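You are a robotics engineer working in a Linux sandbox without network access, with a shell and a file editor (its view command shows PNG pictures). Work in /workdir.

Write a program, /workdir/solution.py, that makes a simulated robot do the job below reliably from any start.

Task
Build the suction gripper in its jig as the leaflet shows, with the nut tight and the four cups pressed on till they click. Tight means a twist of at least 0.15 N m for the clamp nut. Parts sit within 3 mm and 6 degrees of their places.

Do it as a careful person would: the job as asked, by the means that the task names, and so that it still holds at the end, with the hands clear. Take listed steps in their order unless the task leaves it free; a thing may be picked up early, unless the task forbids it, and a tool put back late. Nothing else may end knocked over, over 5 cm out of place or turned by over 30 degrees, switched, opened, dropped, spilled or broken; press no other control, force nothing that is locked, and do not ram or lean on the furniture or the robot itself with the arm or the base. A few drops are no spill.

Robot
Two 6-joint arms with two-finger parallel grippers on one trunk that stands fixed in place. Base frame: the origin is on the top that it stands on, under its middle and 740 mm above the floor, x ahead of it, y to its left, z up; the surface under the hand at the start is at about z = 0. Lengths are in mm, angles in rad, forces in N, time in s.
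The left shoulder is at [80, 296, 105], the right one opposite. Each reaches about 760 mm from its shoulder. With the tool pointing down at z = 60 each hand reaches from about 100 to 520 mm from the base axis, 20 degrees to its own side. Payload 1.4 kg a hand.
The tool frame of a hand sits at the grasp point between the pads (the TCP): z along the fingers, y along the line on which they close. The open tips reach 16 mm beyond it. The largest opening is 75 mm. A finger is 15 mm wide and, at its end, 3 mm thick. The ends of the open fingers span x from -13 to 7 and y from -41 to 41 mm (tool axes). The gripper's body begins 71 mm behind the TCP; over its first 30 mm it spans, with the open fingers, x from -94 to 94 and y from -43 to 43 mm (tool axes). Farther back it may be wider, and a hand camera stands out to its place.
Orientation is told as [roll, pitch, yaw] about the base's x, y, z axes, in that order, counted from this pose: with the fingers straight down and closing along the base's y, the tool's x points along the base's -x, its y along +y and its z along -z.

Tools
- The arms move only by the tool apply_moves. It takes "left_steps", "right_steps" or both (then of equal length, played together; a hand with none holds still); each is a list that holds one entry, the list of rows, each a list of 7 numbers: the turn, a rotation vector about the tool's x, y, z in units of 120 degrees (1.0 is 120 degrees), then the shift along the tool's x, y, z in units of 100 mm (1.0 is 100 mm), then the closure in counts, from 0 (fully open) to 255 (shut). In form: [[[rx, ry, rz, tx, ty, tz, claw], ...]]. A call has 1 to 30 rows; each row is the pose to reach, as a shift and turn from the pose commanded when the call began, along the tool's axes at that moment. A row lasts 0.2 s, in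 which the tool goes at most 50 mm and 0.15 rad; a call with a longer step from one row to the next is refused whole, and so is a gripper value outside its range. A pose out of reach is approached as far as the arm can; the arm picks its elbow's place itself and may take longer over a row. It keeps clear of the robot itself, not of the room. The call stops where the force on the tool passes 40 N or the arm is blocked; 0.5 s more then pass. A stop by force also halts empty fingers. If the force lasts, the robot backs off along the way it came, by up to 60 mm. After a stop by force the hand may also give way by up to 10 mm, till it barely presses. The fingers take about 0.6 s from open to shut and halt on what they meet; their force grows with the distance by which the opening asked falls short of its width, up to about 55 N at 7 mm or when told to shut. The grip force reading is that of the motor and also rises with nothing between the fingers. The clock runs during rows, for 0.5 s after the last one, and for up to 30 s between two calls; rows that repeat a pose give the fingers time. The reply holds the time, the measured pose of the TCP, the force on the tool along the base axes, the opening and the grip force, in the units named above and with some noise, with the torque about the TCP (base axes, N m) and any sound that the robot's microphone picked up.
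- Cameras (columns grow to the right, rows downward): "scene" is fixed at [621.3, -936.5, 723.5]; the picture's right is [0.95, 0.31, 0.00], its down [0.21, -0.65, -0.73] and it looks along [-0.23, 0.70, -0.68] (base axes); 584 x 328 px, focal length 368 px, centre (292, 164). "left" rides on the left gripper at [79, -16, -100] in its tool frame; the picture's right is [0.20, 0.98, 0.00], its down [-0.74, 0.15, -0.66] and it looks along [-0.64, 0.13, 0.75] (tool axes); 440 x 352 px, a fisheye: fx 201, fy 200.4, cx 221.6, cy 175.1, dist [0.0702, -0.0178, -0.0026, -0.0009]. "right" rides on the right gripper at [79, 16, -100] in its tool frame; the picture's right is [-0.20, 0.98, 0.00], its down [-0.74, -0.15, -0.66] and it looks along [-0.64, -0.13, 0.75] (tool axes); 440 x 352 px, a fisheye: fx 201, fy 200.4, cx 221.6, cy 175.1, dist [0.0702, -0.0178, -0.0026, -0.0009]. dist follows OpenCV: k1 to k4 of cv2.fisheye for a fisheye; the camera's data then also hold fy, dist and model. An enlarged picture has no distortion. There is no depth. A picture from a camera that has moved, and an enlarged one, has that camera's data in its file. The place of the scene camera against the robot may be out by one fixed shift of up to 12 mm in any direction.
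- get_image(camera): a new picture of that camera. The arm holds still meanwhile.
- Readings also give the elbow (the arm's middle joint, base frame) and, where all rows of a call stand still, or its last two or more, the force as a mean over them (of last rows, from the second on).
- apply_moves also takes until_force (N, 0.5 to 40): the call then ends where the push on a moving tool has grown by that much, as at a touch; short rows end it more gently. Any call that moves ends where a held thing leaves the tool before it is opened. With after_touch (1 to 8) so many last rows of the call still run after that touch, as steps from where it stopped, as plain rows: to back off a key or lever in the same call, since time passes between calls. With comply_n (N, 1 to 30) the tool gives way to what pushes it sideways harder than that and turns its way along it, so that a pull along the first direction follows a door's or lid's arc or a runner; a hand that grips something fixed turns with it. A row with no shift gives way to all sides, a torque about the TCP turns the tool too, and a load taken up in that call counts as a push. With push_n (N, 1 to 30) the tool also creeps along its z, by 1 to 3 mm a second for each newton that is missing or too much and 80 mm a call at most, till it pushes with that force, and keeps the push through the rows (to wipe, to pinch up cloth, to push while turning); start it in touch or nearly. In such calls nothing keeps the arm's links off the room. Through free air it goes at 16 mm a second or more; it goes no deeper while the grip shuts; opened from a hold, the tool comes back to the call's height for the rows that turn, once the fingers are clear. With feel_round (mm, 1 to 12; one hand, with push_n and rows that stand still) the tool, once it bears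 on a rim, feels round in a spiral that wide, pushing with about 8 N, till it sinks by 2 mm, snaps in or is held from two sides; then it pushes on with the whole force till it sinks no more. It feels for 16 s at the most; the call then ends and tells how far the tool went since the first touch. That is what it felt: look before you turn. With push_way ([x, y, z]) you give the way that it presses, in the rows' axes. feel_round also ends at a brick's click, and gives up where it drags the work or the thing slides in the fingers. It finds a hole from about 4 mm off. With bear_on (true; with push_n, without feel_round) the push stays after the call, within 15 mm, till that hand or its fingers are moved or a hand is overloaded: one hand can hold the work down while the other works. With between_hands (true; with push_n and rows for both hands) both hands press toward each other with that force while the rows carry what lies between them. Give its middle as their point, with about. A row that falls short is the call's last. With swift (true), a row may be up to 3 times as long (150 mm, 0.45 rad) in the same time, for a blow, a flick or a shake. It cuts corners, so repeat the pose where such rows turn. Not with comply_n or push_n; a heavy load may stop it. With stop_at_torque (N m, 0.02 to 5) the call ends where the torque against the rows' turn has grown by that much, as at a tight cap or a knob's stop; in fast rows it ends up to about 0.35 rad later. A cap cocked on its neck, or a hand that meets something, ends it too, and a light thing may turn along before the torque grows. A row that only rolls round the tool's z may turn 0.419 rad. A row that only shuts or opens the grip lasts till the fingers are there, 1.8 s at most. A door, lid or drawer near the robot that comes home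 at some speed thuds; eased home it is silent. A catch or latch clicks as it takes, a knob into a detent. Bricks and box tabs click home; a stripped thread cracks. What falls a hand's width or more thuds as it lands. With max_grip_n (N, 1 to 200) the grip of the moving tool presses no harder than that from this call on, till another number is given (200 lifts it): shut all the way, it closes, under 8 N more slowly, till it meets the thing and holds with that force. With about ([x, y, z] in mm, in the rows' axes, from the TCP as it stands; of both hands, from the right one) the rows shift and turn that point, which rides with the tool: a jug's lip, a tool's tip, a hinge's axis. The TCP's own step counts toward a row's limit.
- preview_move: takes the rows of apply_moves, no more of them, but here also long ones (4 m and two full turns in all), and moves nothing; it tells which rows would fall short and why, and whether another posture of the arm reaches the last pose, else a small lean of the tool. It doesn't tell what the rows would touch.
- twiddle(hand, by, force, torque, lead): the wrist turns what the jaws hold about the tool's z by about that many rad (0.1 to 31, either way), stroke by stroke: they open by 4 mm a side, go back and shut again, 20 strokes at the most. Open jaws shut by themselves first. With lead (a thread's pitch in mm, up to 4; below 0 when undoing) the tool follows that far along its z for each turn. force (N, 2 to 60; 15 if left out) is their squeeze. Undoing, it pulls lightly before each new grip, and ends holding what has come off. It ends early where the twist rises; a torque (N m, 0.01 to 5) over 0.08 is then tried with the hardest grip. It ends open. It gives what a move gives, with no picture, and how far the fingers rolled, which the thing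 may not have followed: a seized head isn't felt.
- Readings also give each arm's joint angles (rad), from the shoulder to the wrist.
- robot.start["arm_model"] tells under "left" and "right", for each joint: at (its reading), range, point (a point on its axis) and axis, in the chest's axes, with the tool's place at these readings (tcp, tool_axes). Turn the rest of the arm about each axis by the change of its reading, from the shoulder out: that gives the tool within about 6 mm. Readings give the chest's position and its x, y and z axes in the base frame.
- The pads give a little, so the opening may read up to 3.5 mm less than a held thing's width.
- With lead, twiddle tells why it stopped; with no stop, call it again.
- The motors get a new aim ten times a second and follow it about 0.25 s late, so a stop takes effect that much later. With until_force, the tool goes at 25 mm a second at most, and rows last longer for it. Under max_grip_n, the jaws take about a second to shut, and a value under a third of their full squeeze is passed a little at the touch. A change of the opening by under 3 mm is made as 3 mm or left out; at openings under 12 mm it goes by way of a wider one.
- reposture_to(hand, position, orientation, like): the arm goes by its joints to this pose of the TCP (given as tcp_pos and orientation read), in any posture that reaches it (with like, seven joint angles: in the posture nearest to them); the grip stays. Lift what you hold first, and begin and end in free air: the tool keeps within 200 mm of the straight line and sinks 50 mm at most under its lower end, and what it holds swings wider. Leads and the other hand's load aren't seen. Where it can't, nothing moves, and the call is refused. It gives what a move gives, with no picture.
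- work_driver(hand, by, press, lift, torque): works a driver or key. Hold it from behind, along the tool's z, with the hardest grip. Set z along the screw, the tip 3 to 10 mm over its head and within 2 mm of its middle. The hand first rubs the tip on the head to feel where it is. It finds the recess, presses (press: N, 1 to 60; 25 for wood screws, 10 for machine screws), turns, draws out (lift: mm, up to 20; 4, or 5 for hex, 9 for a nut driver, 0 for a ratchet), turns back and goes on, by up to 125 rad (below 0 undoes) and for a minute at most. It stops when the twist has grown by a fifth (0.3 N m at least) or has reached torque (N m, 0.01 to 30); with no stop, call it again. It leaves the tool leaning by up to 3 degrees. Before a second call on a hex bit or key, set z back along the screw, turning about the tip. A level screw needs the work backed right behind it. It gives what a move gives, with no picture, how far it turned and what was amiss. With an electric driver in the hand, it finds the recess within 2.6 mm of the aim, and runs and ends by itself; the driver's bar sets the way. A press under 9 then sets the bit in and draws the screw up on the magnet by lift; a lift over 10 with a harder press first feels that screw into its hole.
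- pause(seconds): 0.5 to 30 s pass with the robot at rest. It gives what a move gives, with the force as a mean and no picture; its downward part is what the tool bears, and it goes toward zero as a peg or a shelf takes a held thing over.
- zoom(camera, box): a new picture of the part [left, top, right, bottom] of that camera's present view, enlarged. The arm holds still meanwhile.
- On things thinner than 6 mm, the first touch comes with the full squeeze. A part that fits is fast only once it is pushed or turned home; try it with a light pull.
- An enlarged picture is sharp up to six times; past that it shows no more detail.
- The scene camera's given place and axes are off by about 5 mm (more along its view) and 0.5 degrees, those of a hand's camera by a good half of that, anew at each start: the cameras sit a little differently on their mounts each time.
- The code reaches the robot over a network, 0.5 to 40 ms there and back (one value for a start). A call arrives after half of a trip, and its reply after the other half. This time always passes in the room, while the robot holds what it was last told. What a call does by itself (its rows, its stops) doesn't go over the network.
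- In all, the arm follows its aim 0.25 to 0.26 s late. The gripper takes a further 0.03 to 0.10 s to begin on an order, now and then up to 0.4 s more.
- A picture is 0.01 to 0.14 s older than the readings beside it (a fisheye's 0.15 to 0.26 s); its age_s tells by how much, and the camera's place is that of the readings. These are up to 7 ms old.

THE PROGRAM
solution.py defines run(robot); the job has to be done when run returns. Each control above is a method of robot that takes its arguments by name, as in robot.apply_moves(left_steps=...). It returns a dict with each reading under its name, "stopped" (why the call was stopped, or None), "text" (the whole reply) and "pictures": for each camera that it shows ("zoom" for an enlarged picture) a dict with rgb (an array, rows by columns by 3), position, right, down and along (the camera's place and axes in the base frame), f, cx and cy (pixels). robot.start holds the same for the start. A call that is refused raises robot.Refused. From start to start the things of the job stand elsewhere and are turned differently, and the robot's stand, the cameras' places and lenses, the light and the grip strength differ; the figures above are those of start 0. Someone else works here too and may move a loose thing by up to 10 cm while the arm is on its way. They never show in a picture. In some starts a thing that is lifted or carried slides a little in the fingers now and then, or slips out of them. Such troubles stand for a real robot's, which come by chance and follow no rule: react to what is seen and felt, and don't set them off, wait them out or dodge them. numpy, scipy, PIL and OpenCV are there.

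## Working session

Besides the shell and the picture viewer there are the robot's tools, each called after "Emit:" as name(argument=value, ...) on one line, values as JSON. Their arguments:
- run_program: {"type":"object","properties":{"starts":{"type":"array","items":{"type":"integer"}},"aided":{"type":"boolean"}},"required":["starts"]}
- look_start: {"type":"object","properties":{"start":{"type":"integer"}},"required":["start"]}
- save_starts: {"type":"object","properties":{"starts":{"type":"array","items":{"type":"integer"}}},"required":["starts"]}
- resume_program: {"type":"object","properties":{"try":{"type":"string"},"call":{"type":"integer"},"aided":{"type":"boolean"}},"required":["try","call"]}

Start 0 reads:
t: 0.0
left_tcp_pos: [389.6, 218.5, 119.3]
left_orientation: [-0.021, 0.001, -0.007]
left_wrist_force: [-0.9, 0.2, -0.3]
left_ft_torque: [-0.01, -0.01, -0.04]
left_finger_gap: 75.0
left_grasp_force: 0.1
left_joint angles: [0.206, 0.429, 0.0, 1.325, 1.386, 1.55, 0.199]
left_elbow: [187.1, 272.9, 345.1]
right_tcp_pos: [157.8, -538.1, 124.0]
right_orientation: [0.012, 0.016, -0.014]
right_wrist_force: [-0.6, -0.5, -0.3]
right_ft_torque: [0.0, -0.02, 0.0]
right_finger_gap: 75.0
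right_grasp_force: 0.1
right_joint angles: [-1.031, 0.038, 0.0, 1.794, 1.328, 1.578, -1.016]
right_elbow: [75.1, -325.8, 369.0]
chest position: [-0.1, -0.0, 105.0]
chest axes: [[1.0, 0.0, 0.0], [0.0, 1.0, 0.0], [0.0, 0.0, 1.0]]
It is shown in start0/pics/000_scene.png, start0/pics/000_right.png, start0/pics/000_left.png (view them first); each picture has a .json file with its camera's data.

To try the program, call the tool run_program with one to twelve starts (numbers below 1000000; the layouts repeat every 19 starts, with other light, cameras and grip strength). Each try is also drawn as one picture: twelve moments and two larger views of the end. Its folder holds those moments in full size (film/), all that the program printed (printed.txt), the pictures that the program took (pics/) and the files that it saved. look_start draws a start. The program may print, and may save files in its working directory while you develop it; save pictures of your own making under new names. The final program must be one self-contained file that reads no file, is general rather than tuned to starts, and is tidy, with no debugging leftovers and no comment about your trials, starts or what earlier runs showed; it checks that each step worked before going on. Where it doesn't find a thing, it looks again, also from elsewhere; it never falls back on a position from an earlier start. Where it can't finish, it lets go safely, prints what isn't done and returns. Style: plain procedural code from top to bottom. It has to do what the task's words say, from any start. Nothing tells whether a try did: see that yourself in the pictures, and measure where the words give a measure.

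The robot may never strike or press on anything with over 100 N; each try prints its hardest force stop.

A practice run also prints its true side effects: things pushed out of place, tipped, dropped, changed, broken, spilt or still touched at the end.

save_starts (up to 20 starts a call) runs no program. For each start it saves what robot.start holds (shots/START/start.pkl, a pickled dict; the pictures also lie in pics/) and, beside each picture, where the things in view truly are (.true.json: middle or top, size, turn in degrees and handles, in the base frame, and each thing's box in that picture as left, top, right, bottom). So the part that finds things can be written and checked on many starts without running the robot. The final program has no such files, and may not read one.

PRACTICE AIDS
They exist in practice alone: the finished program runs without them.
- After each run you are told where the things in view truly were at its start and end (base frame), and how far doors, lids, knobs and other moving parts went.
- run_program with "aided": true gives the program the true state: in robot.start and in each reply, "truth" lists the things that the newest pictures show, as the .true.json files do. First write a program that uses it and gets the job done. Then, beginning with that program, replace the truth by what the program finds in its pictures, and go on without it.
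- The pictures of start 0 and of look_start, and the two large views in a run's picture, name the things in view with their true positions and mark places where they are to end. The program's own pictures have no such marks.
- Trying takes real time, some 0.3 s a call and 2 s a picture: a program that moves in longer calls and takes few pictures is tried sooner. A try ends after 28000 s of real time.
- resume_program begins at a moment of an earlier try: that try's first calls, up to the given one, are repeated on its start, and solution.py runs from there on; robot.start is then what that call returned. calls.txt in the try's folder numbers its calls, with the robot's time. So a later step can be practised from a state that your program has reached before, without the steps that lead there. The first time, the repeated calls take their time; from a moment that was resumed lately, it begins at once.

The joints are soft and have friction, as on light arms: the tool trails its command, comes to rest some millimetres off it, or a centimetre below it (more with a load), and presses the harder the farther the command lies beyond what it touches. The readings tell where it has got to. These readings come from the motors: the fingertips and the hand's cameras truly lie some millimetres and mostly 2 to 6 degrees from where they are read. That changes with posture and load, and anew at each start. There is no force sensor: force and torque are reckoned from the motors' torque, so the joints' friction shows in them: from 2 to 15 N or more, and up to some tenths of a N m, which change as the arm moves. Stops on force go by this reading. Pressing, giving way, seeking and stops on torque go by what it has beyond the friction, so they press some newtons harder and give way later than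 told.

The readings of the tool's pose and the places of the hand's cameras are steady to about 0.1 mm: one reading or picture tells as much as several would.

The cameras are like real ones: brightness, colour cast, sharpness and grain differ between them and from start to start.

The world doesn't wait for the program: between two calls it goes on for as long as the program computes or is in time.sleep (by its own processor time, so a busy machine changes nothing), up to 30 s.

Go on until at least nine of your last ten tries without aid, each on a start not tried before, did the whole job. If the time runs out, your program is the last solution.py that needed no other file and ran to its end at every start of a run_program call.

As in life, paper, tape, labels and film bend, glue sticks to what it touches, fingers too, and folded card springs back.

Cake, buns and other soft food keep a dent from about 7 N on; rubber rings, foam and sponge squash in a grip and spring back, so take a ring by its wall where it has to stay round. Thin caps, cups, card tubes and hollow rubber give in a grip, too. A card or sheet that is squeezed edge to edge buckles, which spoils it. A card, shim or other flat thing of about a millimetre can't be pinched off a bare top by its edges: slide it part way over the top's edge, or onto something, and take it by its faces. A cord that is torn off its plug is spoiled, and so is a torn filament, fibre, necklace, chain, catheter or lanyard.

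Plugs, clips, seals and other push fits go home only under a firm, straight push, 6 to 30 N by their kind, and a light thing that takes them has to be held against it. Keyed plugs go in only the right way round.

```bash
cd /workdir; ls -laR . | head -50; cat start0/pics/*.json; nproc; free -g; python3 -c "import cv2, scipy, numpy; print(cv2.__version__, scipy.__version__, numpy.__version__)"
```

```text
.:
total 16
drwxr-xr-x  4 agent agent 4096 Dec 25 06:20 .
drwxr-xr-x 22 root  root  4096 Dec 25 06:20 ..
drwxr-xr-x  2 agent agent 4096 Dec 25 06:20 pics
drwxr-xr-x  3 agent agent 4096 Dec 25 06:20 start0

./pics:
total 8
drwxr-xr-x 2 agent agent 4096 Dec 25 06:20 .
drwxr-xr-x 4 agent agent 4096 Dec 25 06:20 ..

./start0:
total 12
drwxr-xr-x 3 agent agent 4096 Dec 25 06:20 .
drwxr-xr-x 4 agent agent 4096 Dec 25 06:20 ..
drwxr-xr-x 2 agent agent 4096 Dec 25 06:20 pics

./start0/pics:
total 640
drwxr-xr-x 2 agent agent   4096 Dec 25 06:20 .
drwxr-xr-x 3 agent agent   4096 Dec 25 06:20 ..
-rw-r--r-- 1 agent agent    274 Jan  1  1970 000_left.json
-rw-r--r-- 1 agent agent 192545 Jan  1  1970 000_left.png
-rw-r--r-- 1 agent agent    272 Jan  1  1970 000_right.json
-rw-r--r-- 1 agent agent 179294 Jan  1  1970 000_right.png
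-rw-r--r-- 1 agent agent    195 Jan  1  1970 000_scene.json
-rw-r--r-- 1 agent agent 254325 Jan  1  1970 000_scene.png
{"position": [310.7, 206.9, 219.3], "right": [-0.1954, 0.9805, -0.0203], "down": [0.7416, 0.1614, 0.6511], "along": [0.6418, 0.1122, -0.7586], "f": 201.0, "cx": 221.6, "cy": 175.1, "fy": 200.4, "dist": [0.0702, -0.0178, -0.0026, -0.0009], "model": "fisheye", "age_s": 0.217}{"position": [81.0, -521.4, 225.6], "right": [0.2172, 0.9761, 0.0089], "down": [0.7467, -0.172, 0.6426], "along": [0.6287, -0.133, -0.7661], "f": 201.0, "cx": 221.6, "cy": 175.1, "fy": 200.4, "dist": [0.0702, -0.0178, -0.0026, -0.0009], "model": "fisheye", "age_s": 0.206}{"position": [621.3, -936.5, 723.5], "right": [0.9496, 0.3135, 0.0], "down": [0.2134, -0.6463, -0.7326], "along": [-0.2296, 0.6957, -0.6806], "f": 368.0, "cx": 292.0, "cy": 164.0, "age_s": 0.104}2
               total        used        free      shared  buff/cache   available
Mem:               3           0           3           0           0           3
Swap:              0           0           0
4.12.0 1.16.1 2.3.5
```

View /workdir/start0/pics/000_scene.png

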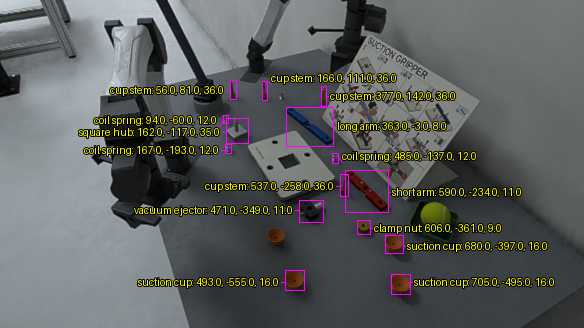

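View /workdir/start0/pics/000_left.png

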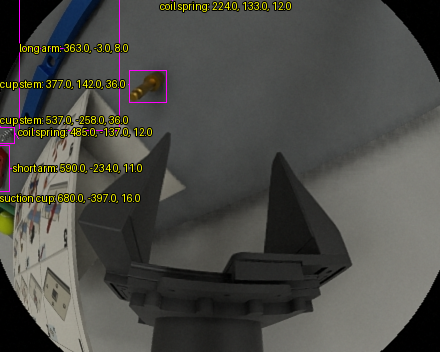

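View /workdir/start0/pics/000_right.png

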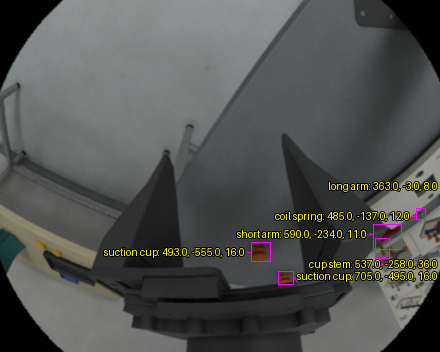

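```bash
cd /workdir; cat > solution.py <<'E'
import pickle, numpy as np
from PIL import Image
def run(robot):
    print(robot.start.keys())
    print(robot.start['text'])
    print(robot.start['arm_model'])
    for i,b in enumerate([[320,20,490,210],[350,30,440,110],[400,50,490,130],[325,80,420,160],[380,110,470,190],[240,120,340,210],[215,105,265,155],[280,95,340,155],[290,190,335,230],[335,160,400,240],[220,70,330,115],[260,215,420,300]]):
        r=robot.zoom(camera='scene',box=b)
        print(r['text'])
        p=r['pictures']['zoom']
        print({k:(v if k!='rgb' else v.shape) for k,v in p.items()})
E
```

```text
(no output)
```

Emit:
run_program(starts=[0], aided=true)

```text
start 0: the program ran to its end; ended at 0 s after 12 calls; force stops 0; side effects: none; picture: runs/001_start0/film.png
truly, at the start (base frame, mm): square hub middle [162.0, -117.0, 35.0], turned -34.0 degrees; long arm middle [363.0, -3.0, 8.0], turned -36.0 degrees; short arm middle [590.0, -234.0, 11.0], turned 49.0 degrees; vacuum ejector middle [471.0, -349.0, 11.0], turned 50.0 degrees; cup stem middle [56.0, 81.0, 36.0], turned -105.0 degrees; coil spring middle [485.0, -137.0, 12.0], turned 60.0 degrees; cup stem middle [537.0, -258.0, 36.0], turned 105.0 degrees; coil spring middle [167.0, -193.0, 12.0], turned -180.0 degrees; cup stem middle [377.0, 142.0, 36.0], turned -15.0 degrees; coil spring middle [94.0, -60.0, 12.0], turned -48.0 degrees; cup stem middle [166.0, 111.0, 36.0], turned -2.0 degrees; coil spring middle [224.0, 133.0, 12.0], turned 84.0 degrees; clamp nut middle [606.0, -361.0, 9.0], turned 109.0 degrees; suction cup middle [680.0, -397.0, 16.0], turned -111.0 degrees; suction cup middle [493.0, -555.0, 16.0], turned 179.0 degrees; suction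 cup middle [705.0, -495.0, 16.0], turned -164.0 degrees
truly, at the end (base frame, mm): square hub middle [162.0, -117.0, 35.0], turned -34.0 degrees; long arm middle [363.0, -3.0, 8.0], turned -36.0 degrees; short arm middle [590.0, -234.0, 11.0], turned 49.0 degrees; vacuum ejector middle [471.0, -349.0, 11.0], turned 50.0 degrees; cup stem middle [56.0, 81.0, 36.0], turned -105.0 degrees; coil spring middle [485.0, -137.0, 12.0], turned 60.0 degrees; cup stem middle [537.0, -258.0, 36.0], turned 105.0 degrees; coil spring middle [167.0, -193.0, 12.0], turned -180.0 degrees; cup stem middle [377.0, 142.0, 36.0], turned -15.0 degrees; coil spring middle [94.0, -60.0, 12.0], turned -48.0 degrees; cup stem middle [166.0, 111.0, 36.0], turned -2.0 degrees; coil spring middle [224.0, 133.0, 12.0], turned 84.0 degrees; clamp nut middle [606.0, -361.0, 9.0], turned 109.0 degrees; suction cup middle [680.0, -397.0, 16.0], turned -111.0 degrees; suction cup middle [493.0, -555.0, 16.0], turned 179.0 degrees; suction cup middle [705.0, -495.0, 16.0], turned -164.0 degrees
  0.6957, -0.6806]), 'f': 1508.8, 'cx': -38.0, 'cy': 344.4, 'age_s': 0.091, 'rgb': (328, 584, 3)}
4.10 times; it has an f, cx and cy of its own
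{'position': array([ 621.3, -936.5,  723.5]), 'right': array([0.9496, 0.3135, 0.    ]), 'down': array([ 0.2134, -0.6463, -0.7326]), 'along': array([-0.2296,  0.6957, -0.6806]), 'f': 1508.8, 'cx': -253.3, 'cy': 221.4, 'age_s': 0.098, 'rgb': (328, 584, 3)}
3.64 times; it has an f, cx and cy of its own
{'position': array([ 621.3, -936.5,  723.5]), 'right': array([0.9496, 0.3135, 0.    ]), 'down': array([ 0.2134, -0.6463, -0.7326]), 'along': array([-0.2296,  0.6957, -0.6806]), 'f': 1341.2, 'cx': 299.3, 'cy': 160.4, 'age_s': 0.085, 'rgb': (328, 584, 3)}
6.56 times; it has an f, cx and cy of its own
{'position': array([ 621.3, -936.5,  723.5]), 'right': array([0.9496, 0.3135, 0.    ]), 'down': array([ 0.2134, -0.6463, -0.7326]), 'along': array([-0.2296,  0.6957, -0.6806]), 'f': 2414.1, 'cx': 633.1, 'cy': 387.0, 'age_s': 0.082, 'rgb': (328, 584, 3)}
5.47 times; it has an f, cx and cy of its own
{'position': array([ 621.3, -936.5,  723.5]), 'right': array([0.9496, 0.3135, 0.    ]), 'down': array([ 0.2134, -0.6463, -0.7326]), 'along': array([-0.2296,  0.6957, -0.6806]), 'f': 2011.8, 'cx': 193.6, 'cy': 377.2, 'age_s': 0.102, 'rgb': (328, 584, 3)}
8.20 times; it has an f, cx and cy of its own
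{'position': array([ 621.3, -936.5,  723.5]), 'right': array([0.9496, 0.3135, 0.    ]), 'down': array([ 0.2134, -0.6463, -0.7326]), 'along': array([-0.2296,  0.6957, -0.6806]), 'f': 3017.7, 'cx': 123.9, 'cy': -213.2, 'age_s': 0.078, 'rgb': (328, 584, 3)}
4.10 times; it has an f, cx and cy of its own
{'position': array([ 621.3, -936.5,  723.5]), 'right': array([0.9496, 0.3135, 0.    ]), 'down': array([ 0.2134, -0.6463, -0.7326]), 'along': array([-0.2296,  0.6957, -0.6806]), 'f': 1508.8, 'cx': -17.5, 'cy': 16.4, 'age_s': 0.088, 'rgb': (328, 584, 3)}
5.31 times; it has an f, cx and cy of its own
{'position': array([ 621.3, -936.5,  723.5]), 'right': array([0.9496, 0.3135, 0.    ]), 'down': array([ 0.2134, -0.6463, -0.7326]), 'along': array([-0.2296,  0.6957, -0.6806]), 'f': 1953.8, 'cx': 382.3, 'cy': 543.6, 'age_s': 0.082, 'rgb': (328, 584, 3)}
3.65 times; it has an f, cx and cy of its own
{'position': array([ 621.3, -936.5,  723.5]), 'right': array([0.9496, 0.3135, 0.    ]), 'down': array([ 0.2134, -0.6463, -0.7326]), 'along': array([-0.2296,  0.6957, -0.6806]), 'f': 1343.2, 'cx': 116.8, 'cy': -177.3, 'age_s': 0.092, 'rgb': (328, 584, 3)}
```

Emit:
save_starts(starts=[0,1,2,3,4,5,6,7,8,9,10,11,12,13,14,15,16,17,18])

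```text
shots/0: start.pkl, pics/000_scene.true.json, pics/000_right.true.json, pics/000_left.true.json
shots/1: start.pkl, pics/000_scene.true.json, pics/000_right.true.json, pics/000_left.true.json
shots/2: start.pkl, pics/000_scene.true.json, pics/000_right.true.json, pics/000_left.true.json
shots/3: start.pkl, pics/000_scene.true.json, pics/000_right.true.json, pics/000_left.true.json
shots/4: start.pkl, pics/000_scene.true.json, pics/000_right.true.json, pics/000_left.true.json
shots/5: start.pkl, pics/000_scene.true.json, pics/000_right.true.json, pics/000_left.true.json
start 6: the simulator could not run this start; take another
shots/7: start.pkl, pics/000_scene.true.json, pics/000_right.true.json, pics/000_left.true.json
shots/8: start.pkl, pics/000_scene.true.json, pics/000_right.true.json, pics/000_left.true.json
shots/9: start.pkl, pics/000_scene.true.json, pics/000_right.true.json, pics/000_left.true.json
start 10: the simulator could not run this start; take another
shots/11: start.pkl, pics/000_scene.true.json, pics/000_right.true.json, pics/000_left.true.json
shots/12: start.pkl, pics/000_scene.true.json, pics/000_right.true.json, pics/000_left.true.json
shots/13: start.pkl, pics/000_scene.true.json, pics/000_right.true.json, pics/000_left.true.json
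shots/14: start.pkl, pics/000_scene.true.json, pics/000_right.true.json, pics/000_left.true.json
shots/15: start.pkl, pics/000_scene.true.json, pics/000_right.true.json, pics/000_left.true.json
shots/16: start.pkl, pics/000_scene.true.json, pics/000_right.true.json, pics/000_left.true.json
shots/17: start.pkl, pics/000_scene.true.json, pics/000_right.true.json, pics/000_left.true.json
shots/18: start.pkl, pics/000_scene.true.json, pics/000_right.true.json, pics/000_left.true.json
```

```bash
cd /workdir; ls -R runs | head -80; head -c 5000 runs/001_start0/printed.txt; cat shots/0/pics/000_scene.true.json; ls shots/0/pics
```

```text
runs:
001_start0

runs/001_start0:
calls.txt
film
film.png
pics
printed.txt
solution.py

runs/001_start0/film:
00_0s.png
01_0s.png
02_0s.png
03_0s.png
04_0s.png
05_0s.png
06_0s.png
07_0s.png
08_0s.png
09_0s.png
10_0s.png
11_0s.png

runs/001_start0/pics:
000_left.json
000_left.png
000_right.json
000_right.png
000_scene.json
000_scene.png
001_zoom.json
001_zoom.png
002_zoom.json
002_zoom.png
003_zoom.json
003_zoom.png
004_zoom.json
004_zoom.png
005_zoom.json
005_zoom.png
006_zoom.json
006_zoom.png
007_zoom.json
007_zoom.png
008_zoom.json
008_zoom.png
009_zoom.json
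009_zoom.png
010_zoom.json
010_zoom.png
011_zoom.json
011_zoom.png
012_zoom.json
012_zoom.png
dict_keys(['stopped', 'text', 't', 'left_tcp_pos', 'left_orientation', 'left_wrist_force', 'left_ft_torque', 'left_finger_gap', 'left_grasp_force', 'left_joint angles', 'left_elbow', 'right_tcp_pos', 'right_orientation', 'right_wrist_force', 'right_ft_torque', 'right_finger_gap', 'right_grasp_force', 'right_joint angles', 'right_elbow', 'chest position', 'chest axes', 'truth', 'pictures', 'arm_model'])
t: 0.0
left_tcp_pos: [389.6, 218.5, 119.3]
left_orientation: [-0.021, 0.001, -0.007]
left_wrist_force: [-0.9, 0.2, -0.3]
left_ft_torque: [-0.01, -0.01, -0.04]
left_finger_gap: 75.0
left_grasp_force: 0.1
left_joint angles: [0.206, 0.429, 0.0, 1.325, 1.386, 1.55, 0.199]
left_elbow: [187.1, 272.9, 345.1]
right_tcp_pos: [157.8, -538.1, 124.0]
right_orientation: [0.012, 0.016, -0.014]
right_wrist_force: [-0.6, -0.5, -0.3]
right_ft_torque: [0.0, -0.02, 0.0]
right_finger_gap: 75.0
right_grasp_force: 0.1
right_joint angles: [-1.031, 0.038, 0.0, 1.794, 1.328, 1.578, -1.016]
right_elbow: [75.1, -325.8, 369.0]
chest position: [-0.1, -0.0, 105.0]
chest axes: [[1.0, 0.0, 0.0], [0.0, 1.0, 0.0], [0.0, 0.0, 1.0]]
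{'left': {'at': [0.20595, 0.4297, 0.0, 1.32383, 1.38632, 1.54915, 0.19862], 'range': [[-2.58309, 3.01942], [-1.53589, 2.05949], [0.0, 0.0], [0.03491, 3.05433], [-1.53589, 1.53589], [0.03491, 3.10669], [-2.05949, 2.05949]], 'point': [[60.0, 300.0, -40.9], [79.6, 295.9, 0.0], [79.6, 295.9, 0.0], [187.2, 273.4, 240.0], [433.7, 221.9, 254.5], [472.5, 213.8, 180.6], [433.8, 221.2, 145.2]], 'axis': [[0.0, 0.0, -1.0], [0.2044, 0.9789, 0.0], [0.0, 0.0, 0.0], [0.2044, 0.9789, 0.0], [0.2044, 0.9789, 0.0], [0.9789, -0.2044, 0.0018], [0.0027, 0.0215, 0.9998]], 'slides': [False, False, False, False, False, False, False], 'tcp': [389.4, 218.7, 14.4], 'tool_axes': [[-1.0, 0.0074, 0.0025], [0.0073, 0.9997, -0.0215], [-0.0027, -0.0215, -0.9998]]}, 'right': {'at': [-1.03097, 0.0377, 0.0, 1.79455, 1.32802, 1.57778, -1.01648], 'range': [[-2.58309, 3.01942], [-1.53589, 2.05949], [0.0, 0.0], [0.03491, 3.05433], [-1.53589, 1.53589], [0.03491, 3.10669], [-2.05949, 2.05949]], 'point': [[60.0, -300.0, -40.9], [70.3, -317.1, 0.0], [70.3, -317.1, 0.0], [75.4, -325.7, 263.8], [205.1, -542.0, 258.5], [224.6, -574.7, 183.7], [203.8, -540.4, 149.2]], 'axis': [[0.0, 0.0, 1.0], [0.8578, 0.514, 0.0], [0.0, 0.0, 0.0], [0.8578, 0.514, 0.0], [0.8578, 0.514, 0.0], [-0.514, 0.8576, 0.0188], [-0.0157, 0.0125, -0.9998]], 'slides': [False, False, False, False, False, False, False], 'tcp': [157.7, -538.1, 18.9], 'tool_axes': [[-0.9998, 0.0143, 0.0159], [0.0145, 0.9998, 0.0123], [-0.0157, 0.0125, -0.9998]]}}
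1.73 times; it has an f, cx and cy of its own
{'position': array([ 621.3, -936.5,  723.5]), 'right': array([0.9496, 0.3135, 0.    ]), 'down': array([ 0.2134, -0.6463, -0.7326]), 'along': array([-0.2296,  0.6957, -0.6806]), 'f': 635.3, 'cx': 96.9, 'cy': 248.6, 'age_s': 0.098, 'rgb': (328, 584, 3)}
4.10 times; it has an f, cx and cy of its own
{'position': array([ 621.3, -936.5,  723.5]), 'right': array([0.9496, 0.3135, 0.    ]), 'down': array([ 0.2134, -0.6463, -0.7326]), 'along': array([-0.2296,  0.6957, -0.6806]), 'f': 1508.8, 'cx': -130.3, 'cy': 549.4, 'age_s': 0.085, 'rgb': (328, 584, 3)}
4.10 times; it has an f, cx and cy of its own
{'position': array([ 621.3, -936.5,  723.5]), 'right': array([0.9496, 0.3135, 0.    ]), 'down': array([ 0.2134, -0.6463, -0.7326]), 'along': array([-0.2296,  0.6957, -0.6806]), 'f': 1508.8, 'cx': -335.3, 'cy': 467.4, 'age_s': 0.081, 'rgb': (328, 584, 3)}
4.10 times; it has an f, cx and cy of its own
{'position': array([ 621.3, -936.5,  723.5]), 'right': array([0.9496, 0.3135, 0.    ]), 'down': array([ 0.2134, -0.6463, -0.7326]), 'along': array([-0.2296,  0.6957, -0.6806]), 'f': 1508.8, 'cx': -38.0, 'cy': 344.4, 'age_s': 0.091, 'rgb': (328, 584, 3)}
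4.10 times; it has an f, cx and cy of its own
{'position': array([ 621.3, -936.5,  723.5]), 'right': array([0.9496, 0.3135, 0.    ]), 'down': array([ 0.2134, -0.6463, -0.7326]), 'along': array([-0.2296,  0.6957, -0.6806]), 'f': 1508.8, 'cx': -253.3, 'cy': 221.4, 'age_s': 0.098, 'rgb': (328, 584, 3)}
3.64 times; it has an f, cx and cy of its own
{'position': array([ 621.3, -936.5,  723.5]), 'right': array([0.9496, 0.3135, 0.    ]), 'down': array([ 0.2134, -0.6463, -0.7326]), 'along': array([-0.2296,  0.6957, -0.6806]), 'f': 1341.2, 'cx': 299.3, 'cy': 160.4, 'age_s': 0.085, 'rgb': (328, 584, 3)}
6.56 times; it has an f, cx and cy of its own
{'position': array([ 621.3, -936.5,  723.5]), 'right': array([0.9496, 0.3135, 0.    ]), 'down': array([ 0.2134, -0.6463, -0.7326]), 'along': array([-0.2296,  0.6957, -0.6806]), 'f': 2414.1, 'cx': 633.1, 'cy': 387.0, 'age_s': 0.082, 'rgb': (328, 584, 3)}
5.47 times; it has an f, cx and cy of its own
{'position': array([ 621.3, -936.5,  723.5]), 'right': array([0.9496, 0.3135, 0.    ]), 'down': array([ 0.2134, -0.6463, -0.7326]), 'along': array([-0.2296,  0.6957, -0.6806]), 'f': 2011.8, 'cx': 193.6, 'cy': 377.2, 'age_s': 0.102, 'rgb': (328, 584, 3{"time_s": 0.0, "things": [{"name": "square hub", "centre": [162.0, -117.0, 35.0], "size": [50.0, 50.0, 69.0], "yaw": -34.0, "tilt": 0, "foot_top_z": [0.0, 69.0], "box": [226, 118, 248, 143]}, {"name": "long arm", "centre": [363.0, -3.0, 8.0], "size": [220.0, 24.0, 16.0], "yaw": -36.0, "tilt": 0, "foot_top_z": [0.0, 16.0], "box": [286, 107, 333, 146]}, {"name": "short arm", "centre": [590.0, -234.0, 11.0], "size": [24.0, 150.0, 22.0], "yaw": 49.0, "tilt": 0, "foot_top_z": [0.0, 22.0], "box": [345, 170, 388, 212]}, {"name": "vacuum ejector", "centre": [471.0, -349.0, 11.0], "size": [67.0, 48.0, 22.0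], "yaw": 50.0, "tilt": 0, "foot_top_z": [0.0, 22.0], "box": [299, 200, 323, 222]}, {"name": "cup stem", "centre": [56.0, 81.0, 36.0], "size": [18.0, 18.0, 71.0], "yaw": -105.0, "tilt": 0, "foot_top_z": [0.0, 71.0], "box": [230, 80, 236, 99]}, {"name": "coil spring", "centre": [485.0, -137.0, 12.0], "size": [16.0, 16.0, 24.0], "yaw": 60.0, "tilt": 0, "foot_top_z": [0.0, 24.0], "box": [332, 153, 338, 163]}, {"name": "cup stem", "centre": [537.0, -258.0, 36.0], "size": [18.0, 18.0, 71.0], "yaw": 105.0, "tilt": 0, "foot_top_z": [0.0, 71.0], "box": [340, 174, 348, 196]}, {"name": "coil spring", "centre": [167.0, -193.0, 12.0], "size": [16.0, 16.0, 24.0], "yaw": -180.0, "tilt": 0, "foot_top_z": [0.0, 24.0], "box": [225, 144, 231, 153]}, {"name": "cup stem", "centre": [377.0, 142.0, 36.0], "size": [18.0, 18.0, 71.0], "yaw": -15.0, "tilt": 0, "foot_top_z": [0.0, 71.0], "box": [321, 86, 326, 106]}, {"name": "coil spring", "centre": [94.0, -60.0, 12.0], "size": [16.0, 16.0, 24.0], "yaw": -48.0, "tilt": 0, "foot_top_z": [0.0, 24.0], "box": [223, 115, 228, 123]}, {"name": "cup stem", "centre": [166.0, 111.0, 36.0], "size": [18.0, 18.0, 71.0], "yaw": -2.0, "tilt": 0, "foot_top_z": [0.0, 71.0], "box": [262, 81, 267, 100]}, {"name": "coil spring", "centre": [224.0, 133.0, 12.0], "size": [16.0, 16.0, 24.0], "yaw": 84.0, "tilt": 0, "foot_top_z": [0.0, 24.0]}, {"name": "clamp nut", "centre": [606.0, -361.0, 9.0], "size": [30.0, 30.0, 18.0], "yaw": 109.0, "tilt": 0, "foot_top_z": [0.0, 18.0], "box": [357, 220, 370, 234]}, {"name": "suction cup", "centre": [680.0, -397.0, 16.0], "size": [40.0, 40.0, 31.0], "yaw": -111.0, "tilt": 0, "foot_top_z": [0.0, 31.0], "box": [385, 235, 403, 253]}, {"name": "suction cup", "centre": [493.0, -555.0, 16.0], "size": [40.0, 40.0, 31.0], "yaw": 179.0, "tilt":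 0, "foot_top_z": [0.0, 31.0], "box": [285, 270, 304, 290]}, {"name": "suction cup", "centre": [705.0, -495.0, 16.0], "size": [40.0, 40.0, 31.0], "yaw": -164.0, "tilt": 0, "foot_top_z": [0.0, 31.0], "box": [391, 274, 410, 294]}]}000_left.json
000_left.png
000_left.true.json
000_right.json
000_right.png
000_right.true.json
000_scene.json
000_scene.png
000_scene.true.json
```

View /workdir/runs/001_start0/pics/001_zoom.png

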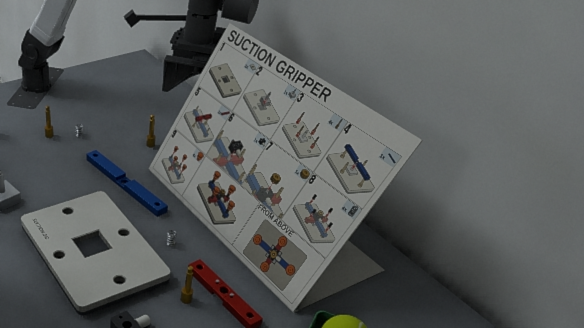

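```bash
cd /workdir; cat > mont.py <<'E'
import sys
from PIL import Image
def mont(files,out,cols=2,scale=1.0):
    ims=[Image.open(f).convert('RGB') if isinstance(f,str) else Image.fromarray(f) for f in files]
    ims=[i.resize((int(i.width*scale),int(i.height*scale)),Image.LANCZOS) for i in ims]
    w=max(i.width for i in ims);h=max(i.height for i in ims)
    rows=(len(ims)+cols-1)//cols
    M=Image.new('RGB',(w*cols,h*rows))
    for k,i in enumerate(ims): M.paste(i,((k%cols)*w,(k//cols)*h))
    M.save(out)
if __name__=='__main__':
    mont(sys.argv[4:],sys.argv[1],int(sys.argv[2]),float(sys.argv[3]))
E
python3 mont.py /tmp/a.png 2 1.5 runs/001_start0/pics/00[2-5]_zoom.png; python3 mont.py /tmp/b.png 2 1.2 runs/001_start0/pics/00[6-9]_zoom.png runs/001_start0/pics/01[0-2]_zoom.png
```

```text
(no output)
```

View /tmp/a.png

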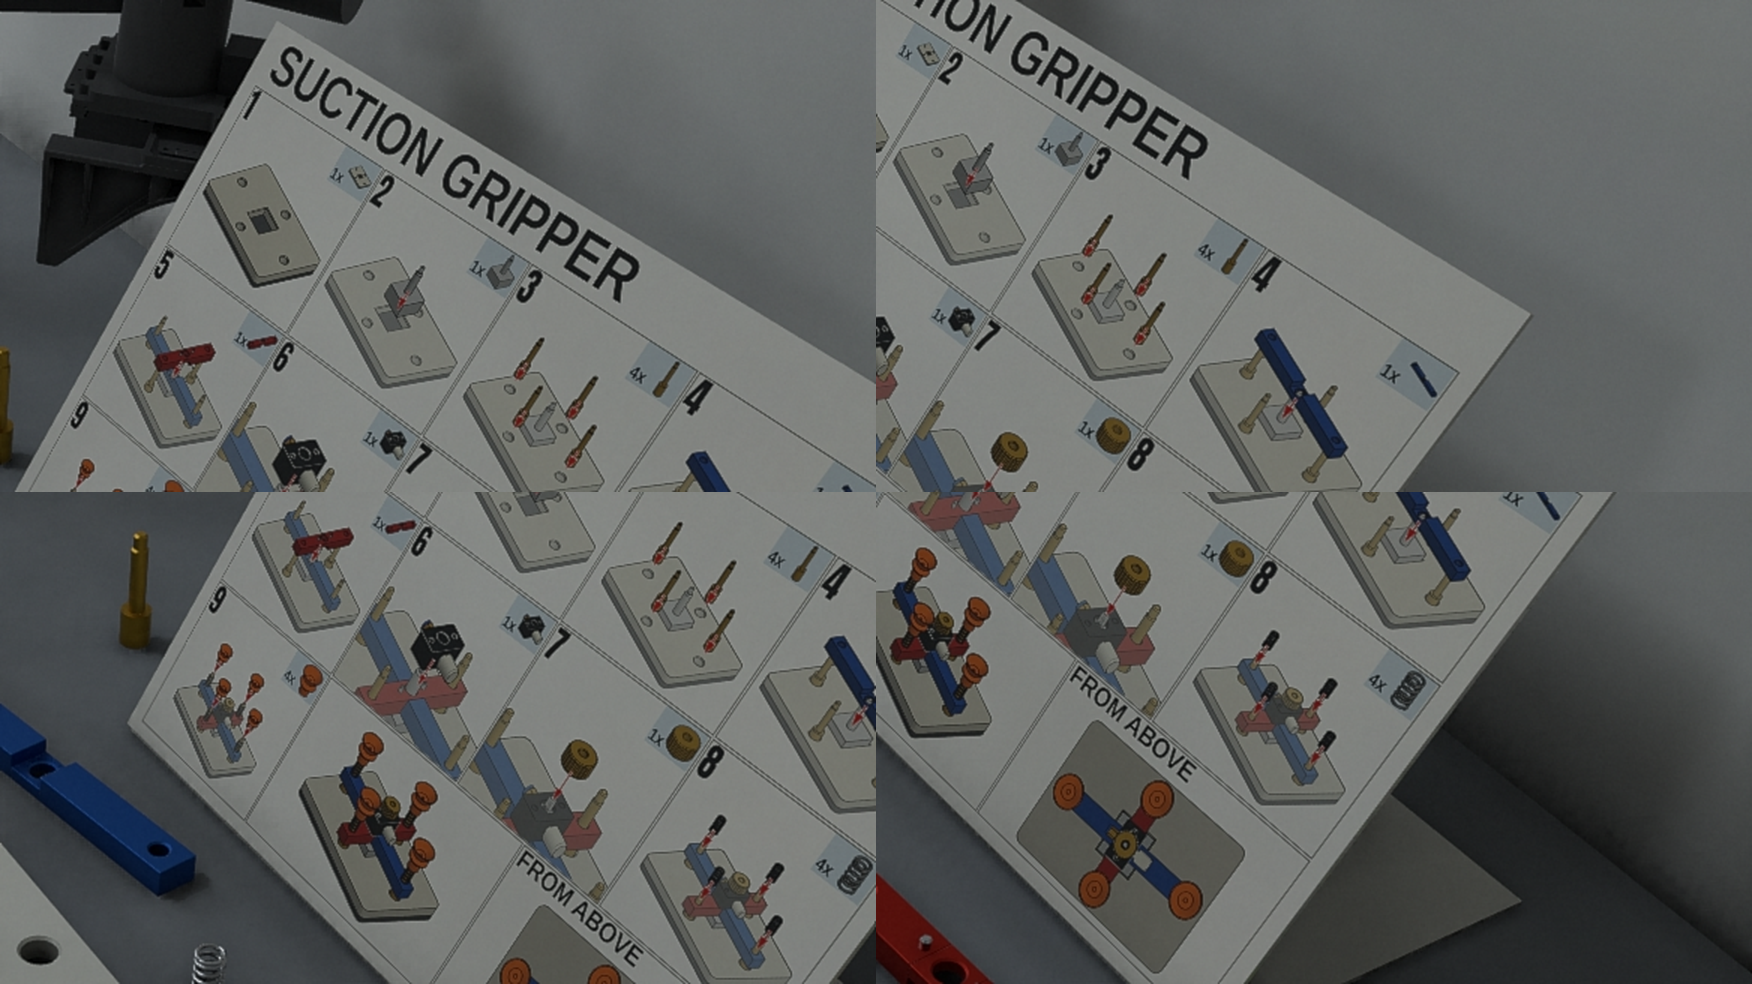

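View /tmp/b.png

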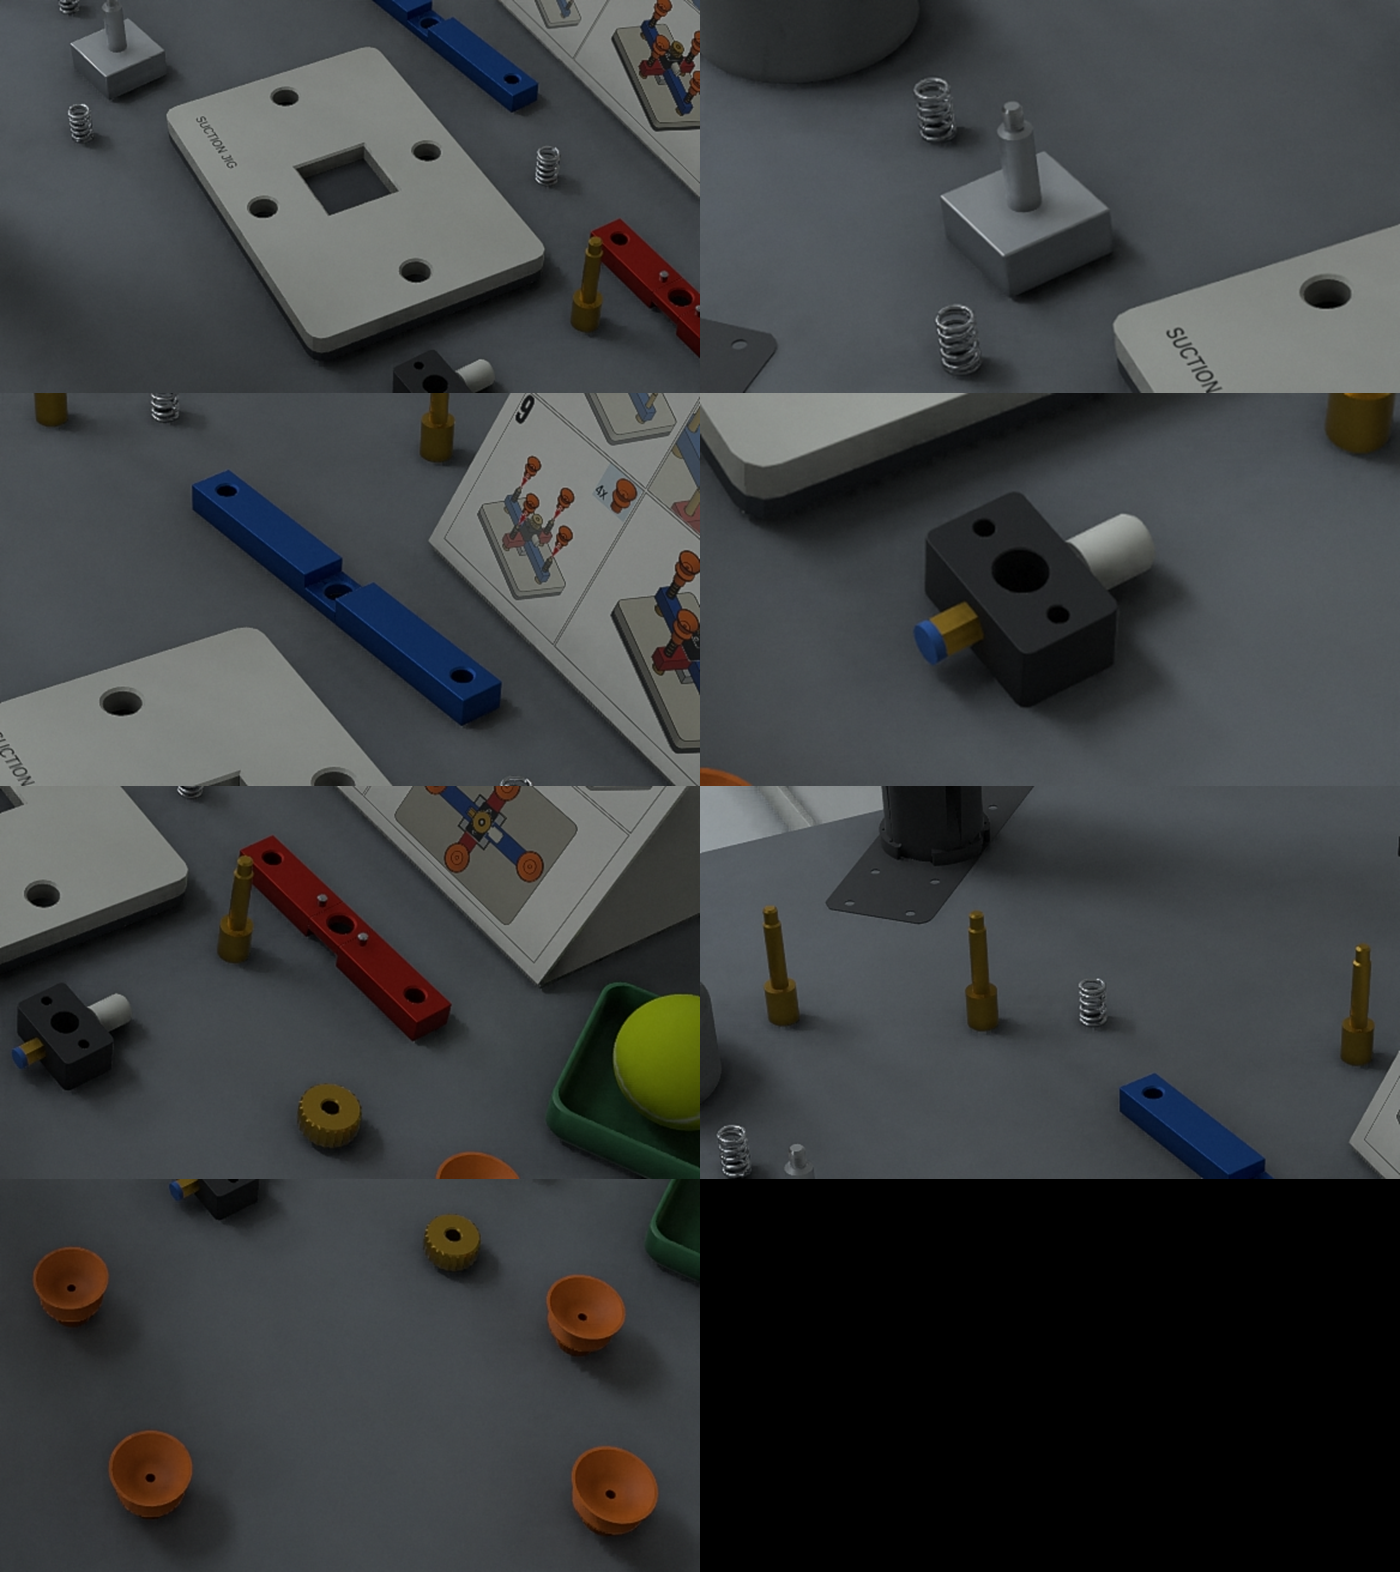

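```bash
cd /workdir; python3 mont.py /tmp/a.png 3 1.0 shots/{0,1,2,3,4,5,7,8,9}/pics/000_scene.png; python3 mont.py /tmp/b.png 3 1.0 shots/{11,12,13,14,15,16,17,18}/pics/000_scene.png
python3 - <<'E'
import json,pickle,numpy as np
for s in [0,1,2,3,4,5,7,8,9,11,12,13,14,15,16,17,18]:
    st=pickle.load(open(f'shots/{s}/start.pkl','rb'))
    th={}
    for c in ['scene','left','right']:
        for t in json.load(open(f'shots/{s}/pics/000_{c}.true.json'))['things']:
            th[(t['name'],tuple(t['centre']))]=t
    print('==',s,st['left_tcp_pos'],st['right_tcp_pos'],st['chest position'],st['pictures']['scene']['position'],st['pictures']['scene']['f'],st['pictures']['scene']['rgb'].shape,len(th))
    print('; '.join(f"{k[0]} {k[1][0]:.0f},{k[1][1]:.0f} {t['yaw']:.0f}" for k,t in sorted(th.items())))
    if s<3: print({k[0]:t['size'] for k,t in th.items()})
E
```

```text
== 0 [389.6, 218.5, 119.3] [157.8, -538.1, 124.0] [-0.1, -0.0, 105.0] [ 621.3 -936.5  723.5] 368.0 (328, 584, 3) 16
clamp nut 606,-361 109; coil spring 94,-60 -48; coil spring 167,-193 -180; coil spring 224,133 84; coil spring 485,-137 60; cup stem 56,81 -105; cup stem 166,111 -2; cup stem 377,142 -15; cup stem 537,-258 105; long arm 363,-3 -36; short arm 590,-234 49; square hub 162,-117 -34; suction cup 493,-555 179; suction cup 680,-397 -111; suction cup 705,-495 -164; vacuum ejector 471,-349 50
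{'square hub': [50.0, 50.0, 69.0], 'long arm': [220.0, 24.0, 16.0], 'short arm': [24.0, 150.0, 22.0], 'vacuum ejector': [67.0, 48.0, 22.0], 'cup stem': [18.0, 18.0, 71.0], 'coil spring': [16.0, 16.0, 24.0], 'clamp nut': [30.0, 30.0, 18.0], 'suction cup': [40.0, 40.0, 31.0]}
== 1 [299.6, 241.4, 125.8] [400.1, -292.0, 125.0] [-0.0, 0.1, 105.1] [  412.9 -1192.4  1515.7] 450.6 (328, 584, 3) 16
assembly jig 329,-95 -45; clamp nut 648,-466 -66; cup stem 32,177 -116; cup stem 43,82 -29; cup stem 238,70 1; cup stem 398,115 178; leaflet 521,179 -47; long arm 233,181 146; short arm 542,-113 57; square hub 433,12 -41; suction cup 389,-464 178; suction cup 403,-358 66; suction cup 574,-420 55; suction cup 604,-246 -30; tennis ball 724,-233 134; vacuum ejector 495,-273 164
{'square hub': [50.0, 50.0, 69.0], 'long arm': [220.0, 24.0, 16.0], 'short arm': [24.0, 150.0, 22.0], 'vacuum ejector': [67.0, 48.0, 22.0], 'cup stem': [18.0, 18.0, 71.0], 'clamp nut': [30.0, 30.0, 18.0], 'suction cup': [40.0, 40.0, 31.0], 'leaflet': [420.0, 193.0, 265.0], 'assembly jig': [240.0, 164.0, 23.0], 'tennis ball': [66.0, 66.0, 66.0]}
== 2 [306.7, 293.0, 127.8] [186.3, -627.6, 116.8] [-0.1, 0.0, 104.9] [  513.8 -1064.    743.4] 351.7 (328, 584, 3) 16
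clamp nut 608,-439 77; coil spring 186,186 -145; coil spring 248,89 -150; cup stem 95,-150 -8; cup stem 180,-229 63; cup stem 188,-40 -26; cup stem 234,-120 -99; leaflet 550,34 -48; long arm 360,-17 129; short arm 587,-213 38; square hub 137,34 156; suction cup 415,-458 -145; suction cup 482,-150 -51; suction cup 588,-307 -113; suction cup 671,-339 56; vacuum ejector 548,-635 -54
{'square hub': [50.0, 50.0, 69.0], 'long arm': [220.0, 24.0, 16.0], 'short arm': [24.0, 150.0, 22.0], 'vacuum ejector': [67.0, 48.0, 22.0], 'cup stem': [18.0, 18.0, 71.0], 'coil spring': [16.0, 16.0, 24.0], 'clamp nut': [30.0, 30.0, 18.0], 'suction cup': [40.0, 40.0, 31.0], 'leaflet': [420.0, 193.0, 265.0]}
== 3 [398.3, 291.7, 117.2] [399.8, -293.0, 123.5] [-0.1, -0.1, 105.1] [-233.3 -972.4  439.3] 450.6 (328, 584, 3) 16
clamp nut 357,-465 -100; coil spring 266,237 175; coil spring 358,291 -63; coil spring 380,-24 -49; coil spring 514,93 -136; cup stem 218,142 -159; cup stem 282,164 130; cup stem 302,-33 92; cup stem 442,-152 -58; long arm 467,-12 -90; short arm 429,-361 98; suction cup 114,-510 74; suction cup 160,-312 -15; suction cup 273,-621 -56; suction cup 372,-534 8; vacuum ejector 202,-389 91
== 4 [389.4, 218.2, 133.3] [169.0, -533.3, 121.9] [-0.0, 0.0, 105.1] [-166.4  -61.7  930.6] 437.8 (328, 584, 3) 16
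clamp nut 480,-132 106; coil spring 219,103 113; coil spring 256,200 92; coil spring 286,-314 -10; coil spring 409,101 137; cup stem 218,-230 39; cup stem 256,-85 -116; cup stem 312,197 163; cup stem 387,156 168; long arm 367,0 -51; short arm 611,-218 56; square hub 207,-14 -18; suction cup 450,-497 -125; suction cup 514,-420 -167; suction cup 517,-611 -155; vacuum ejector 553,-327 161
== 5 [308.3, 292.7, 121.5] [189.3, -628.6, 116.1] [-0.1, -0.1, 105.1] [ 308.  -920.5  861.7] 399.9 (328, 584, 3) 16
clamp nut 554,-306 96; coil spring 181,-290 -92; coil spring 202,-35 -102; coil spring 343,46 31; coil spring 394,-14 159; cup stem 18,110 72; cup stem 61,64 33; cup stem 120,31 -56; cup stem 261,21 95; long arm 228,193 -24; short arm 573,-230 48; square hub 242,-79 36; suction cup 437,-462 148; suction cup 460,-85 9; suction cup 681,-374 67; vacuum ejector 539,-520 -144
== 7 [306.8, 292.5, 129.7] [399.8, -293.2, 122.9] [0.0, -0.1, 105.0] [ 120.  -256.8 1054.6] 351.9 (328, 584, 3) 16
assembly jig 364,-202 -45; clamp nut 501,-444 53; coil spring 72,132 66; coil spring 199,152 -23; cup stem 83,20 157; cup stem 183,-180 -143; cup stem 213,73 90; cup stem 351,83 -66; long arm 347,30 -44; short arm 583,-200 -114; square hub 265,3 -138; suction cup 415,-405 143; suction cup 461,-89 -165; suction cup 553,-286 -46; suction cup 610,-370 116; vacuum ejector 470,-363 -35
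== 8 [298.6, 241.5, 127.5] [399.1, -291.5, 123.9] [0.1, 0.0, 105.0] [-352.2  192.5  743.4] 386.7 (328, 584, 3) 16
clamp nut 526,-428 64; coil spring 16,72 46; coil spring 167,-18 -104; coil spring 195,34 9; coil spring 431,-57 -155; cup stem 146,-114 66; cup stem 289,234 176; cup stem 294,-43 82; long arm 302,68 -25; short arm 602,-207 -141; square hub 112,18 -126; suction cup 473,-477 140; suction cup 493,-81 101; suction cup 494,-320 -13; suction cup 677,-548 23; vacuum ejector 278,-434 -86
== 9 [398.4, 292.1, 113.1] [186.5, -524.8, 121.7] [-0.0, -0.1, 105.2] [-340.8  261.7  739.1] 331.6 (328, 584, 3) 16
clamp nut 494,-303 -39; coil spring 205,14 140; coil spring 212,126 -81; coil spring 214,-93 15; coil spring 275,-35 -155; cup stem -27,189 -139; cup stem 42,144 -57; cup stem 294,84 118; cup stem 362,15 -62; long arm 405,81 -43; short arm 612,-200 119; square hub 261,166 133; suction cup 418,-488 -67; suction cup 478,-58 136; suction cup 690,-521 125; vacuum ejector 481,-397 111
== 11 [308.0, 293.4, 138.9] [400.3, -292.5, 121.9] [0.0, -0.2, 105.0] [  686.4 -1156.7   341.1] 450.6 (328, 584, 3) 16
clamp nut 500,-372 59; coil spring 80,-33 -16; coil spring 187,22 146; coil spring 208,-56 22; cup stem 73,46 8; cup stem 230,-15 62; cup stem 245,-297 95; cup stem 297,-28 55; long arm 374,-28 -51; short arm 687,-168 -49; square hub 89,-151 159; suction cup 335,-363 160; suction cup 430,-509 -121; suction cup 570,-176 -9; suction cup 656,-508 2; vacuum ejector 653,-381 134
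== 12 [306.8, 292.4, 126.0] [399.1, -294.1, 122.6] [0.0, -0.1, 105.0] [ 114.4 -379.9 1061.3] 450.6 (328, 584, 3) 16
clamp nut 693,-428 -153; coil spring 25,167 28; coil spring 138,-17 -85; coil spring 267,170 -85; coil spring 327,256 -71; cup stem 103,33 56; cup stem 198,-62 -10; cup stem 276,265 6; cup stem 417,-3 -96; long arm 231,105 -31; short arm 590,-122 23; square hub 382,89 33; suction cup 608,-358 128; suction cup 636,-293 69; suction cup 744,-307 30; vacuum ejector 536,-311 154
== 13 [308.2, 292.8, 115.8] [187.2, -628.1, 116.2] [-0.1, 0.1, 104.9] [ 533.8 -913.8  882.6] 371.3 (328, 584, 3) 16
clamp nut 544,-576 -125; coil spring 106,-94 -150; coil spring 321,35 125; coil spring 381,-29 -134; coil spring 478,-117 129; cup stem 211,175 42; cup stem 248,65 23; cup stem 303,-37 -83; cup stem 370,8 48; long arm 280,-332 133; short arm 610,-298 134; square hub 442,-67 -25; suction cup 488,-387 -3; suction cup 515,-460 -57; suction cup 524,-164 -170; vacuum ejector 413,-422 -133
== 14 [388.9, 219.0, 128.6] [398.8, -291.9, 122.9] [-0.1, -0.1, 105.0] [  84.8 -475.2 1373.6] 450.6 (328, 584, 3) 16
clamp nut 478,-370 -41; coil spring 235,157 -102; coil spring 287,-304 -9; coil spring 306,199 -32; cup stem 109,133 32; cup stem 230,-33 -51; cup stem 265,55 -72; cup stem 384,-21 25; long arm 104,-29 -147; short arm 534,-168 66; square hub 127,-150 -111; suction cup 425,-61 -16; suction cup 535,-560 -53; suction cup 560,-366 97; suction cup 591,-469 -16; vacuum ejector 442,-429 154
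== 15 [398.5, 291.7, 108.3] [399.7, -293.9, 121.8] [-0.0, -0.1, 105.0] [-260.  1098.4 1108.8] 434.4 (328, 584, 3) 16
clamp nut 165,-117 162; coil spring 269,592 180; coil spring 332,723 -27; coil spring 351,448 -10; coil spring 456,526 -17; cup stem 136,369 -175; cup stem 191,571 -20; cup stem 201,753 127; cup stem 286,641 -24; long arm 408,441 -87; short arm 399,114 -171; square hub 431,250 -111; suction cup 69,142 114; suction cup 233,-201 -84; suction cup 253,-21 -146; vacuum ejector 396,-171 150
== 16 [400.1, 292.3, 115.5] [400.2, -292.3, 122.2] [0.1, 0.0, 105.3] [  545.2 -1066.6   692. ] 333.9 (328, 584, 3) 16
assembly jig 400,-166 -45; clamp nut 589,-190 -72; coil spring 265,259 -168; coil spring 266,-65 166; cup stem 79,-71 -69; cup stem 370,168 53; cup stem 500,-56 -22; cup stem 514,-100 19; long arm 318,100 -39; short arm 714,-575 138; square hub 160,-92 56; suction cup 430,-457 -89; suction cup 549,-420 8; suction cup 610,-357 122; suction cup 646,-237 173; vacuum ejector 400,-359 -129
== 17 [311.3, 293.3, 180.1] [172.6, -529.7, 122.0] [0.1, 0.0, 104.9] [ 136.6 -343.9 1122.1] 413.2 (328, 584, 3) 16
clamp nut 278,-323 -50; coil spring 50,91 84; coil spring 59,144 60; coil spring 260,153 -96; coil spring 415,-3 -96; cup stem 127,84 -66; cup stem 164,62 97; cup stem 174,-241 -29; cup stem 285,-63 -65; long arm 324,6 -40; short arm 345,-442 -107; square hub 201,-40 69; suction cup 604,-389 147; suction cup 701,-382 -10; suction cup 716,-501 44; vacuum ejector 487,-413 -152
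== 18 [389.0, 219.7, 126.8] [187.8, -628.5, 116.5] [-0.1, 0.0, 105.0] [  442.3 -1113.9   722.9] 427.6 (328, 584, 3) 16
clamp nut 616,-550 -153; coil spring 116,-135 111; coil spring 260,-37 -24; coil spring 315,18 -64; cup stem 160,-216 19; cup stem 215,178 35; cup stem 378,-18 94; cup stem 397,125 8; long arm 282,237 137; short arm 502,-162 54; square hub 216,66 2; suction cup 318,-433 -44; suction cup 519,-502 -80; suction cup 569,-434 -43; suction cup 746,-449 2; vacuum ejector 483,-343 57
```

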